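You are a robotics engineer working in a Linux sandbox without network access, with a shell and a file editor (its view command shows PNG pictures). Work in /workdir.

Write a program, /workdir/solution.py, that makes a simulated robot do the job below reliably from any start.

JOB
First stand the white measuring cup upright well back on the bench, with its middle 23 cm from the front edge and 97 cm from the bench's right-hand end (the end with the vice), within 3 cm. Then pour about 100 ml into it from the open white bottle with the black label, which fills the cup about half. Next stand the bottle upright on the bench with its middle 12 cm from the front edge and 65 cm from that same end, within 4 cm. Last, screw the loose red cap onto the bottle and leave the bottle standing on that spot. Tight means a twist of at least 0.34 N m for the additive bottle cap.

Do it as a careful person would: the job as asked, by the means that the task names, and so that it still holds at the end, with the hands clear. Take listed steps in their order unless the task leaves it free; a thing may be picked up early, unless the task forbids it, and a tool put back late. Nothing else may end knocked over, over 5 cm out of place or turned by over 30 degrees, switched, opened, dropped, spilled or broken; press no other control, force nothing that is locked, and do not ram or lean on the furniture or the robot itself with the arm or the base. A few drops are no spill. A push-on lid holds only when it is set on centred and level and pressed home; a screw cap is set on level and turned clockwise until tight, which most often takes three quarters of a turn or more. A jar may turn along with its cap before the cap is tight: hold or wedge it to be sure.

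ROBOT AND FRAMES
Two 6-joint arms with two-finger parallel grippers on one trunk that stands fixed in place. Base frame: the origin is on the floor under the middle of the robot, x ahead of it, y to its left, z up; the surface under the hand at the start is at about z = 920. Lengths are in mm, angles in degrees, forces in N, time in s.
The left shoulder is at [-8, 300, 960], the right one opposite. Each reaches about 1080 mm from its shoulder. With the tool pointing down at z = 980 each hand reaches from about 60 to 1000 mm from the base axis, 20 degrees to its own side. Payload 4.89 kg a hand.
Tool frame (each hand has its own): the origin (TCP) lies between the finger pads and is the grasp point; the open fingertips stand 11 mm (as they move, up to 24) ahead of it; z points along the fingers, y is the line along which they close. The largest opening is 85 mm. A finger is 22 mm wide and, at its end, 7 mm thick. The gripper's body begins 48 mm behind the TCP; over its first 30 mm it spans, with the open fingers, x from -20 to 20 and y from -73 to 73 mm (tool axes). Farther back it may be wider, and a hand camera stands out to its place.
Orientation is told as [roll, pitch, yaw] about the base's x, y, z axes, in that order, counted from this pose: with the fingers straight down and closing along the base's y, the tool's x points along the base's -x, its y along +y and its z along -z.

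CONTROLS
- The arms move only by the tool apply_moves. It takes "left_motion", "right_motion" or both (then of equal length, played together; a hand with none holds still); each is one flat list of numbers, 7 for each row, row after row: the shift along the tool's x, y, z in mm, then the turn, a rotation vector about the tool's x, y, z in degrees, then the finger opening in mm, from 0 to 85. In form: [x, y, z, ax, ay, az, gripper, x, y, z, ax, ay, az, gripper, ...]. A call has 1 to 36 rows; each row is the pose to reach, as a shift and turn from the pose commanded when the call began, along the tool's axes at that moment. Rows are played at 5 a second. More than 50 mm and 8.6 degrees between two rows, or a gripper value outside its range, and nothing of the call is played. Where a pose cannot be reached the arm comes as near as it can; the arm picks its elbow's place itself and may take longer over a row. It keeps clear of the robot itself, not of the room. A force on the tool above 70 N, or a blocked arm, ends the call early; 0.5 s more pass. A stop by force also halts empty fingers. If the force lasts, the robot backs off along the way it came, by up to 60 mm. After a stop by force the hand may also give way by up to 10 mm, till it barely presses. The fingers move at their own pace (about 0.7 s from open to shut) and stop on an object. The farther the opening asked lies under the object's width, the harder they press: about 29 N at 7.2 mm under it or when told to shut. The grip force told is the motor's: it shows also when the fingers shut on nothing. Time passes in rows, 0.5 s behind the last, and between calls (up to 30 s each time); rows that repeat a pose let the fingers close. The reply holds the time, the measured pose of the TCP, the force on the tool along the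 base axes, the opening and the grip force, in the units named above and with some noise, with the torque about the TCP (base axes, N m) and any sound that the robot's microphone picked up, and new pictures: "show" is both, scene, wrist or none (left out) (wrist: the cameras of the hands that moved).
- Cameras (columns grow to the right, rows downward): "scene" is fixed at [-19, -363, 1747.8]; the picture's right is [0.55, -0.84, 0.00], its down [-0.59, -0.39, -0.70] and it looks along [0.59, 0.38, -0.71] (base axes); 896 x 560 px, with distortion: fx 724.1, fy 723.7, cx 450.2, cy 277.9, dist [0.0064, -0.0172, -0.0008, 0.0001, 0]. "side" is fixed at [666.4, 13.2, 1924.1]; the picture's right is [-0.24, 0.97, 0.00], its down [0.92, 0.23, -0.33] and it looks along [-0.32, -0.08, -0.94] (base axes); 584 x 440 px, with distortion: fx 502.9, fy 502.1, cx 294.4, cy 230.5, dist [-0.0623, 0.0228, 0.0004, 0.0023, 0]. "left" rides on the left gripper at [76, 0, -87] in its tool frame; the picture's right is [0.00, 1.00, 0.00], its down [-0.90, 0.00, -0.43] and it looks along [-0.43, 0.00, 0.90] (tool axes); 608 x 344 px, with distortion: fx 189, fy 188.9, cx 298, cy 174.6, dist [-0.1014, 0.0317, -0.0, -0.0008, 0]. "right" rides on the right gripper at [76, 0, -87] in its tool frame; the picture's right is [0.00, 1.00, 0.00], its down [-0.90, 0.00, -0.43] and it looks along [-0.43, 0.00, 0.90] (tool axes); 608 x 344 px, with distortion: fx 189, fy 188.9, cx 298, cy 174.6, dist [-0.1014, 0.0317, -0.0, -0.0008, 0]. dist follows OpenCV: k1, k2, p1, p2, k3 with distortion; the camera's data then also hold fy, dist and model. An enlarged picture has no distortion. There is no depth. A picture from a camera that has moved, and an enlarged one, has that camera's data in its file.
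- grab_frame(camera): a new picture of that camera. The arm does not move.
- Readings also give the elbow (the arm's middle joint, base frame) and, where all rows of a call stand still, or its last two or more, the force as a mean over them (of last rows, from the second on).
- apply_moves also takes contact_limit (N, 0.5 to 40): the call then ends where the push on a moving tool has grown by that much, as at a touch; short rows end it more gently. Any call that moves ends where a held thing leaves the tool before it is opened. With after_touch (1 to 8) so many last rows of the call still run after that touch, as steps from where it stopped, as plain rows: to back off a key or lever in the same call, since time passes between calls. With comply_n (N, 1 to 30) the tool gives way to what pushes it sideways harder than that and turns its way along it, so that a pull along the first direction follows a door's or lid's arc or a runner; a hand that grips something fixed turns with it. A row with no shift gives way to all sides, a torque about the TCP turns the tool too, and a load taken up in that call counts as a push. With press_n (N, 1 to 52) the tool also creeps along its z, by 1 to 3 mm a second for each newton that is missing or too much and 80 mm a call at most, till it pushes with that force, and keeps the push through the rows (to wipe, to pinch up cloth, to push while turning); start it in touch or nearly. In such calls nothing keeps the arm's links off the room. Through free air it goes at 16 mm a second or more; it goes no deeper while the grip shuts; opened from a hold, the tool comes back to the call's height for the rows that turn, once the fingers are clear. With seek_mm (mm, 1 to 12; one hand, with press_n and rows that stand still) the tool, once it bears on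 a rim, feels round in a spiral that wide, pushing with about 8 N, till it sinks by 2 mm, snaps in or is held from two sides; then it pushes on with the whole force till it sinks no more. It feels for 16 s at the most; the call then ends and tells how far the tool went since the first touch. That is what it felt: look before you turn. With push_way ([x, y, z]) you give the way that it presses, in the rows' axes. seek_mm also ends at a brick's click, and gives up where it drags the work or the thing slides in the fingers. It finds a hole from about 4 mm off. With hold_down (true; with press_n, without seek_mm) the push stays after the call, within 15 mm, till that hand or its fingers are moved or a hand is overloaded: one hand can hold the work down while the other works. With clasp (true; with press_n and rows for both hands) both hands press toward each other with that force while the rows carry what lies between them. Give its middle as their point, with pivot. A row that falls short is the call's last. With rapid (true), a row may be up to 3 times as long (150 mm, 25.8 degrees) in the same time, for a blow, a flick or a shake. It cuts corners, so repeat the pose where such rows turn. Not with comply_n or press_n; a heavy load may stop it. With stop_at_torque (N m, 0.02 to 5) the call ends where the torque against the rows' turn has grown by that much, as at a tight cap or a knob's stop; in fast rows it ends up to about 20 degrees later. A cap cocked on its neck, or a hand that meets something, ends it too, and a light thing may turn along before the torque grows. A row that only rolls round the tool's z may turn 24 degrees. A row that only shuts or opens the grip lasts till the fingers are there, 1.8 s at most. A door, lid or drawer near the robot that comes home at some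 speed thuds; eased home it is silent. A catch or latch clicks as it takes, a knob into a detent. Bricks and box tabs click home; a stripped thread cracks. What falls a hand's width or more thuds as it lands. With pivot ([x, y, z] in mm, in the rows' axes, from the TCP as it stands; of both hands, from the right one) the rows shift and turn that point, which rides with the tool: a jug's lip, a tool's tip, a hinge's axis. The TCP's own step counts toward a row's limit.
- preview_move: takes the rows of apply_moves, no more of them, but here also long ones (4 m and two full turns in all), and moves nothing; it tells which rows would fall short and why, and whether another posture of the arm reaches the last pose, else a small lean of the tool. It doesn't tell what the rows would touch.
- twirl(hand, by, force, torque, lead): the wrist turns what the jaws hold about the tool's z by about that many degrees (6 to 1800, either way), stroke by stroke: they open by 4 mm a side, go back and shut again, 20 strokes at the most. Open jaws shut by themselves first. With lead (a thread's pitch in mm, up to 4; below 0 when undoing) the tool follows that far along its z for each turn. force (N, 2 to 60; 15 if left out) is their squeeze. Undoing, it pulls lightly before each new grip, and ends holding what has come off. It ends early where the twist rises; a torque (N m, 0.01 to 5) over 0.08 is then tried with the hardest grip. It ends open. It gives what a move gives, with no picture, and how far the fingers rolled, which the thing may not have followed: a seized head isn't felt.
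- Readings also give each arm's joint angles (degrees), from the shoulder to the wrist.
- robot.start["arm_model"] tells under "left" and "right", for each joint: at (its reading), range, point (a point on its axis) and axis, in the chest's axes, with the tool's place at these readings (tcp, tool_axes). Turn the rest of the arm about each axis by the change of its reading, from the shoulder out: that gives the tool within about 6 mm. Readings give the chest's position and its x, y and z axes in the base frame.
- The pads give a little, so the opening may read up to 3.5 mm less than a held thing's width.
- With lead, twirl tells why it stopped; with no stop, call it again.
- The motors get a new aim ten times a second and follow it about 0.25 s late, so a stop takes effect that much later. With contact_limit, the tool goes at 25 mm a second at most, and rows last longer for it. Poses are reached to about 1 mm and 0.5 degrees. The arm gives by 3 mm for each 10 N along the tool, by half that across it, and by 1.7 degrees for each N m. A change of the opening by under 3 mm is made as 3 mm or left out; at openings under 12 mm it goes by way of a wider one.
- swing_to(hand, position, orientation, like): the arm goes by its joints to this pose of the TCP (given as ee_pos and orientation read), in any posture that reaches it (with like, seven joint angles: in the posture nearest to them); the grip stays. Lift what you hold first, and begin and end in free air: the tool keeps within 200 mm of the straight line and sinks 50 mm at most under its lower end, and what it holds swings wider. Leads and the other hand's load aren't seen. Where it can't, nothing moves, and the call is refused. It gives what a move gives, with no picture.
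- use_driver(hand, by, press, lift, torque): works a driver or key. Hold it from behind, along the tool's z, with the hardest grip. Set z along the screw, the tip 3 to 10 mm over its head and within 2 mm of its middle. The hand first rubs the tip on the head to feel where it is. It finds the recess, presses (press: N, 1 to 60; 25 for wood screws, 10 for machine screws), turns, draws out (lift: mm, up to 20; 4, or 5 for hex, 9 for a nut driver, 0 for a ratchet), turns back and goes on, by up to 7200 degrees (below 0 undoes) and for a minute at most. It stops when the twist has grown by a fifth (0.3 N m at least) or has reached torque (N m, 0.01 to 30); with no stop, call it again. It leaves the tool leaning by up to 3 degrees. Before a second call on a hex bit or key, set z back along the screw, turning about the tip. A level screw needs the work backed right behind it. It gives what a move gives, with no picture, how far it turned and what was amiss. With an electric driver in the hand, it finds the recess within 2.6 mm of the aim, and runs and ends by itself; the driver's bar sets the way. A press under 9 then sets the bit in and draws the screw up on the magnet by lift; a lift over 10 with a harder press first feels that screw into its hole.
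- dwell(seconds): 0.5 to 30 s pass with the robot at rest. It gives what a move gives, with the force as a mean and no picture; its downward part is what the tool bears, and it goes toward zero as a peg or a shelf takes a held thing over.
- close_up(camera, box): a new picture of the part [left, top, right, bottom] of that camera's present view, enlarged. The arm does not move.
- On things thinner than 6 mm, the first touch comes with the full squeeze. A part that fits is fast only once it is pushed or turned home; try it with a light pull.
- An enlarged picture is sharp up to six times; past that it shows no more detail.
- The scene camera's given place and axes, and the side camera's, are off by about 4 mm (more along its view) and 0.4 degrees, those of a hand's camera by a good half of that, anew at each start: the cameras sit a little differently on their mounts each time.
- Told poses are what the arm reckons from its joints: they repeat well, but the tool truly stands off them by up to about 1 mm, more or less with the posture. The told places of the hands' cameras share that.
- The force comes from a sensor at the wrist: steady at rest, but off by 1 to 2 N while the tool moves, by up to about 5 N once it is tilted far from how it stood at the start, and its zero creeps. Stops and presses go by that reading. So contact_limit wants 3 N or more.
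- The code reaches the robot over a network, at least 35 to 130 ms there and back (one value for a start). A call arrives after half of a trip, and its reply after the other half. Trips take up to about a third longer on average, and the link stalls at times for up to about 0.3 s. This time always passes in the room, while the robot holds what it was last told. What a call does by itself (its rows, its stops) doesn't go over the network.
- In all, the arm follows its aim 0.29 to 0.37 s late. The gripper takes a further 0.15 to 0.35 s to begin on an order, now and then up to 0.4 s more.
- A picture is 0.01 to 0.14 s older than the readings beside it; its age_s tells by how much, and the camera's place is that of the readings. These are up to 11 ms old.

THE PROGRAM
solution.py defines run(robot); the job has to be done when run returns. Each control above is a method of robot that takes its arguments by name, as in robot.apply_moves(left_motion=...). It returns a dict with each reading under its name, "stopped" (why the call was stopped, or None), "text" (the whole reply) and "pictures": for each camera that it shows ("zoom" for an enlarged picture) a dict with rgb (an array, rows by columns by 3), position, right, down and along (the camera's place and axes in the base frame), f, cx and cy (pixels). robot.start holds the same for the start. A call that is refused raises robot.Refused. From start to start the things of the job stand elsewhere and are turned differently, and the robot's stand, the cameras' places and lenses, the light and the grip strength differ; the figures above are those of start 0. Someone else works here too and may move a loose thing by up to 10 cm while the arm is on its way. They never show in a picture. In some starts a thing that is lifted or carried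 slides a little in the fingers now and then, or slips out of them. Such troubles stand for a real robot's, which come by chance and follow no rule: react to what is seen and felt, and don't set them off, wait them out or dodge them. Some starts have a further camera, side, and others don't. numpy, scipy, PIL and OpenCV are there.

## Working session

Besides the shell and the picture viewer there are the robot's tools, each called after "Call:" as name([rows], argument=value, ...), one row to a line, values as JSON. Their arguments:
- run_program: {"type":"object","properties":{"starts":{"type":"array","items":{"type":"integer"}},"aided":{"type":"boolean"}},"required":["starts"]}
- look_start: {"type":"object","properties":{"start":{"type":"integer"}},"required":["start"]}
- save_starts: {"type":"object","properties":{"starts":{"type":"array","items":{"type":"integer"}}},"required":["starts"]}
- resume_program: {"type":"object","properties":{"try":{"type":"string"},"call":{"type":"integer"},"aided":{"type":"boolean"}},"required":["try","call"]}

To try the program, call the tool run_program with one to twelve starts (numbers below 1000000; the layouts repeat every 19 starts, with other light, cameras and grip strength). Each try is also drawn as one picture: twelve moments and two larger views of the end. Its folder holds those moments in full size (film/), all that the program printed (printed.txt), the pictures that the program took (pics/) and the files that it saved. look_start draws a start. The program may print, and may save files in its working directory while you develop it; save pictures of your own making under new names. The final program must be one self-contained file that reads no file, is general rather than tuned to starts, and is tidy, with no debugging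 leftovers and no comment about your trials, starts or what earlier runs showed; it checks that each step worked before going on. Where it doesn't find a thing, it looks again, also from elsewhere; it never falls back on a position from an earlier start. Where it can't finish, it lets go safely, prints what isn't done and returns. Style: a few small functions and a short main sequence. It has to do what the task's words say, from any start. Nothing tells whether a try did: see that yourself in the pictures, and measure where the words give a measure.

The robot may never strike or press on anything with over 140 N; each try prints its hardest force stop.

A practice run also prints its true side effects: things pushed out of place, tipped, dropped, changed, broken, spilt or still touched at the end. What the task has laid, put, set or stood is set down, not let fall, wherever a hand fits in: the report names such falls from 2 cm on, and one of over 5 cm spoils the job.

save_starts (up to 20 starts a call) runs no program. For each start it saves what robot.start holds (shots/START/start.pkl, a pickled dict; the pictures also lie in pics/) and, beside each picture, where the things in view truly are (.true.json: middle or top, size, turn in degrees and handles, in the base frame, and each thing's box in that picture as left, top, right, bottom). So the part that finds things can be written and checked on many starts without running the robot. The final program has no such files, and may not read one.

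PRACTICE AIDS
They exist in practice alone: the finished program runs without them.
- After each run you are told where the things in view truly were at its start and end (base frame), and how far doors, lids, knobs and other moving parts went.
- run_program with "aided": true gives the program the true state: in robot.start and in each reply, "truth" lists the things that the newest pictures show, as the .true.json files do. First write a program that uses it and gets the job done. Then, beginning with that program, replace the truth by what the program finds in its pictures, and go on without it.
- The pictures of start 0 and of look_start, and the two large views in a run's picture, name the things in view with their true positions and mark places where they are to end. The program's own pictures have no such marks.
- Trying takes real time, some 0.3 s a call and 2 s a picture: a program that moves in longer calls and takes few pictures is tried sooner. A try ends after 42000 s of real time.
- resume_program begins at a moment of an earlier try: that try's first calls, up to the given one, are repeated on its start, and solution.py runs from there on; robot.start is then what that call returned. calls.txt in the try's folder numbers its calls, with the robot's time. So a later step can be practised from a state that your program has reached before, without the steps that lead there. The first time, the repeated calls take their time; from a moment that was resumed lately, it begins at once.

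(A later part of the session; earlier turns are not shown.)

View /workdir/pics/m3019.png

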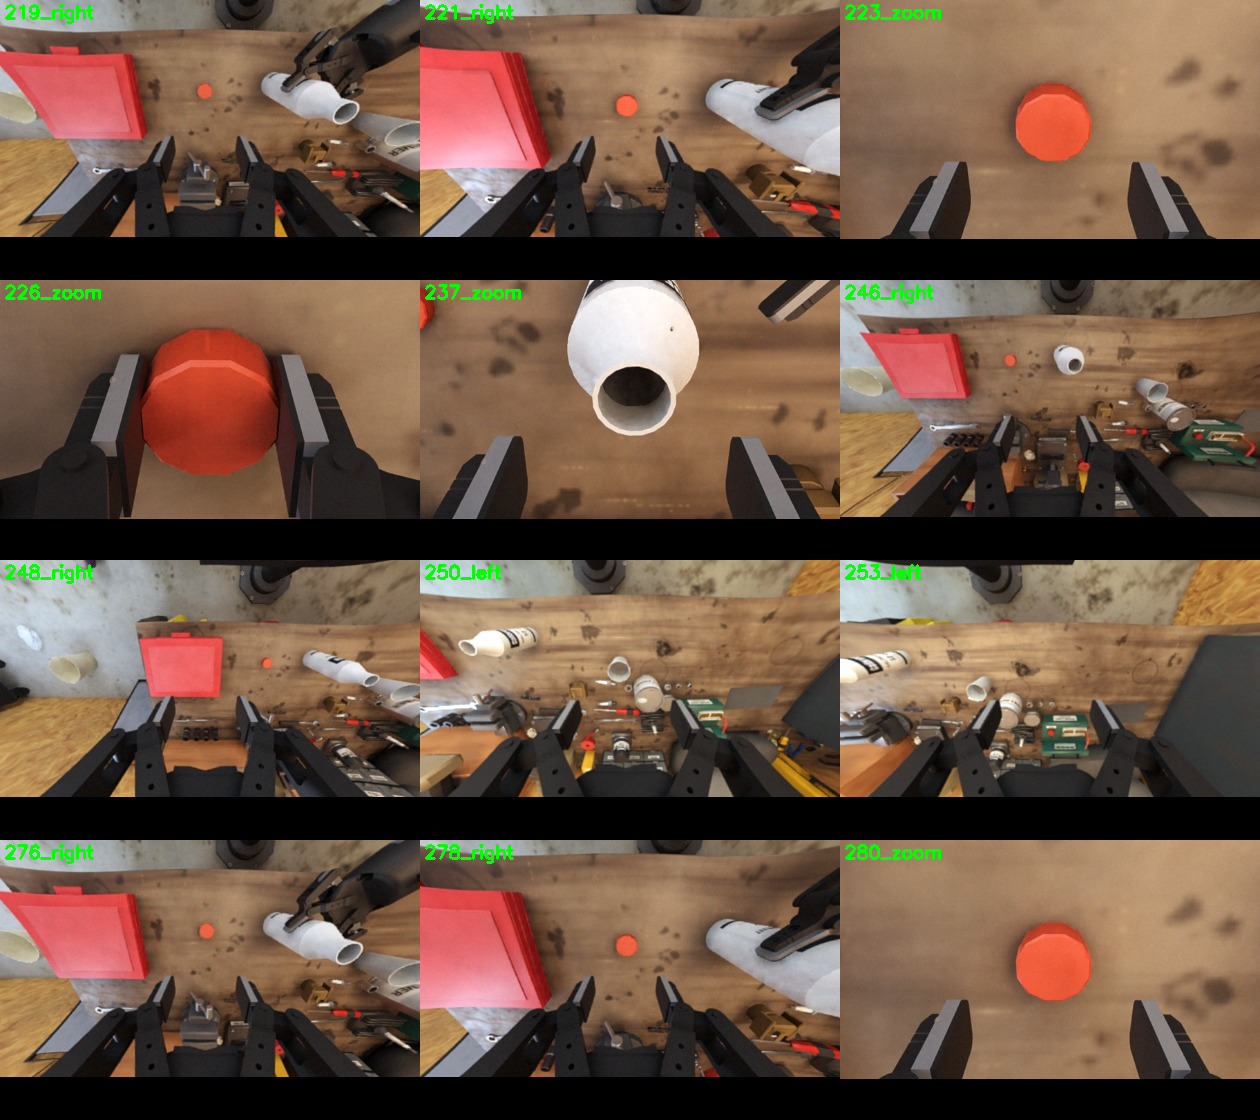

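```bash
cd /workdir && grep -n "def " solution.py | sed -n 1,100p; grep -n -A32 "^def fetch_cap" solution.py; grep -n -A25 "^def take_cap\|^def pick_cap\|^def grip_cap" solution.py; grep -nE "truth|open\(|imwrite|pickle|start[0-9]|trial" solution.py; python3 -m py_compile solution.py && echo compiles
```

```text
51:def shift(x=0.0, y=0.0, z=0.0):
58:def turn(axis, degrees):
64:def rotation_vector(pose):
68:def standing(place, height=0.0, heading=0.0):
72:def radius_at(name, height):
76:def ring(radius, height, angle):
81:def lattice(centre, reach, step):
86:def distance(a, b):
90:def joint_angles(side, pose):
117:def project(picture, points):
130:def sample(picture, mix, points):
137:def outline(name, eyes, gap):
165:def match(picture, name, poses, gap):
175:def fit(picture, name, poses_of, centre, reach, step=6.0):
177:    def scores(trials, gap):
180:    def finest(trials, gap, count):
194:def find(picture, name, place, reach, step=6.0):
199:def pinpoint(picture, name, place, height=0.0):
208:def search(pictures, name, centre, reach):
216:def wood_steps(picture, xs, ys):
223:def clear_peak(scores, places):
230:def front_edge(picture, y):
235:def bench_frame(right_view, left_view):
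246:def strongest_seam(gains):
265:    def __init__(self, hand, place):
276:    def look(self):
282:    def volume(self):
300:    def __init__(self, robot, side):
308:    def read(self, key):
312:    def pose(self):
317:    def is_level(self):
320:    def move(self, *goals, speed=240.0, exact=True, **options):
343:    def rise(self, height):
348:    def reaches(self, pose):
351:    def jaws(self, opening):
355:    def park(self, attitude):
366:    def look(self):
369:    def close_up(self, point, radius):
376:    def view_of_grasp(self, name):
379:    def grip(self, name, place, heading, height=0.0):
391:    def held(self, slide):
395:    def fit_load(self, picture, about):
399:    def watch_load(self):
407:    def tool_for(self, load_pose):
410:    def carry(self, load_pose, speed=120.0):
418:    def __init__(self, robot):
423:    def spot(self, back, left):
426:    def in_place(self, name, tolerance=12):
429:    def views(self, nudge):
444:    def locate(self, *names):
461:    def sight(self, picture, name, enough=0.2):
470:    def clearance(self, name, tools, held):
483:def way_in(name, grasp):
487:def choose_heading(bench, hand, name, places, liked=0.0):
489:    def merit(heading):
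501:def grasp_pose(hand, name, place, heading):
507:def pick(bench, hand, name, liked=0.0):
538:def route(bench, hand, goal, heading):
559:def load_heading(hand):
563:def load_height(hand):
567:def transport(bench, hand, goal, heading=None):
579:def lower(bench, hand):
594:def let_go(bench, hand, name):
609:def relocate(bench, hand, name, goal, heading=0.0):
620:def check_place(bench, hand, name, tolerance=12):
629:def stand_cup(bench):
642:def pouring(cup, tilt):
651:def tip(hand, cup, tilt):
658:def meter(hand, cup, gauge):
682:def pour_into(bench, gauge):
698:def pour(bench):
716:def stand_bottle(bench):
725:def hold_bottle(bench):
732:def view_of_mouth(hand, place):
740:def fetch_cap(bench):
759:def regain_cap(bench):
776:def tighten(hand, neck):
802:def screw_cap(bench):
821:def review(bench):
831:def clear_hands(bench):
842:def run(robot):
740:def fetch_cap(bench):
741-    """Bring the cap over the bottle's mouth, or grip it if it lies there. Returns the middle of the mouth."""
742-    hand, neck = bench.right, bench.places["bottle"]
743-    picture, capped = view_of_mouth(hand, neck)
744-    if capped:
745-        place = pinpoint(picture, "cap", neck, MOUTH)
746-        hand.move(standing(place, MOUTH + GRASP_HEIGHT["cap"]) @ DOWN, speed=100)
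747-        hand.grip("cap", place, 0.0, MOUTH)
748-        return neck
749-    neck = pinpoint(picture, "neck", neck)
750-    hand.move(standing(neck, MOUTH + 12) @ DOWN, speed=120)  # seen from where the held cap is seen, errors cancel
751-    neck = pinpoint(hand.view_of_grasp("neck"), "neck", neck)
752-    hand.rise(BENCH_Z + MOUTH + 55)
753-    heading = pick(bench, hand, "cap")
754-    hand.carry(standing(bench.places["cap"], MOUTH + 25, heading), 200)
755-    hand.carry(standing(neck, MOUTH + 25), 200)
756-    return neck
757-
758-
759-def regain_cap(bench):
760-    """Unless the cap lies on the bottle, find it and see that it lies clear of the bottle and the hand holding it."""
761-    capped = view_of_mouth(bench.right, bench.places["bottle"])[1]
762-    bench.right.park(DOWN)
763-    if capped:
764-        return
765-    bench.left.park(DOWN)
766-    bench.locate("cap")
767-    spot, left = bench.spot(*SPOTS["bottle"]), bench.axes[1]
768-    if distance(bench.places["cap"], bench.places["bottle"]) < CAP_ROOM:
769-        relocate(bench, bench.left, "bottle", spot + 2 * CAP_ROOM * left, HOLD_HEADING)
770-        bench.left.park(LEVEL)
771-    if (spot - bench.places["cap"]) @ left < CAP_ROOM:
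772-        relocate(bench, bench.right, "cap", spot - 2 * CAP_ROOM * left)
177:    def scores(trials, gap):
178:        return match(picture, name, poses_of(trials), gap) - 0.03 * (((trials - centre) / reach) ** 2).sum(1)
180:    def finest(trials, gap, count):
181:        return trials[np.argsort(scores(trials, gap))[-count:]]
compiles
```

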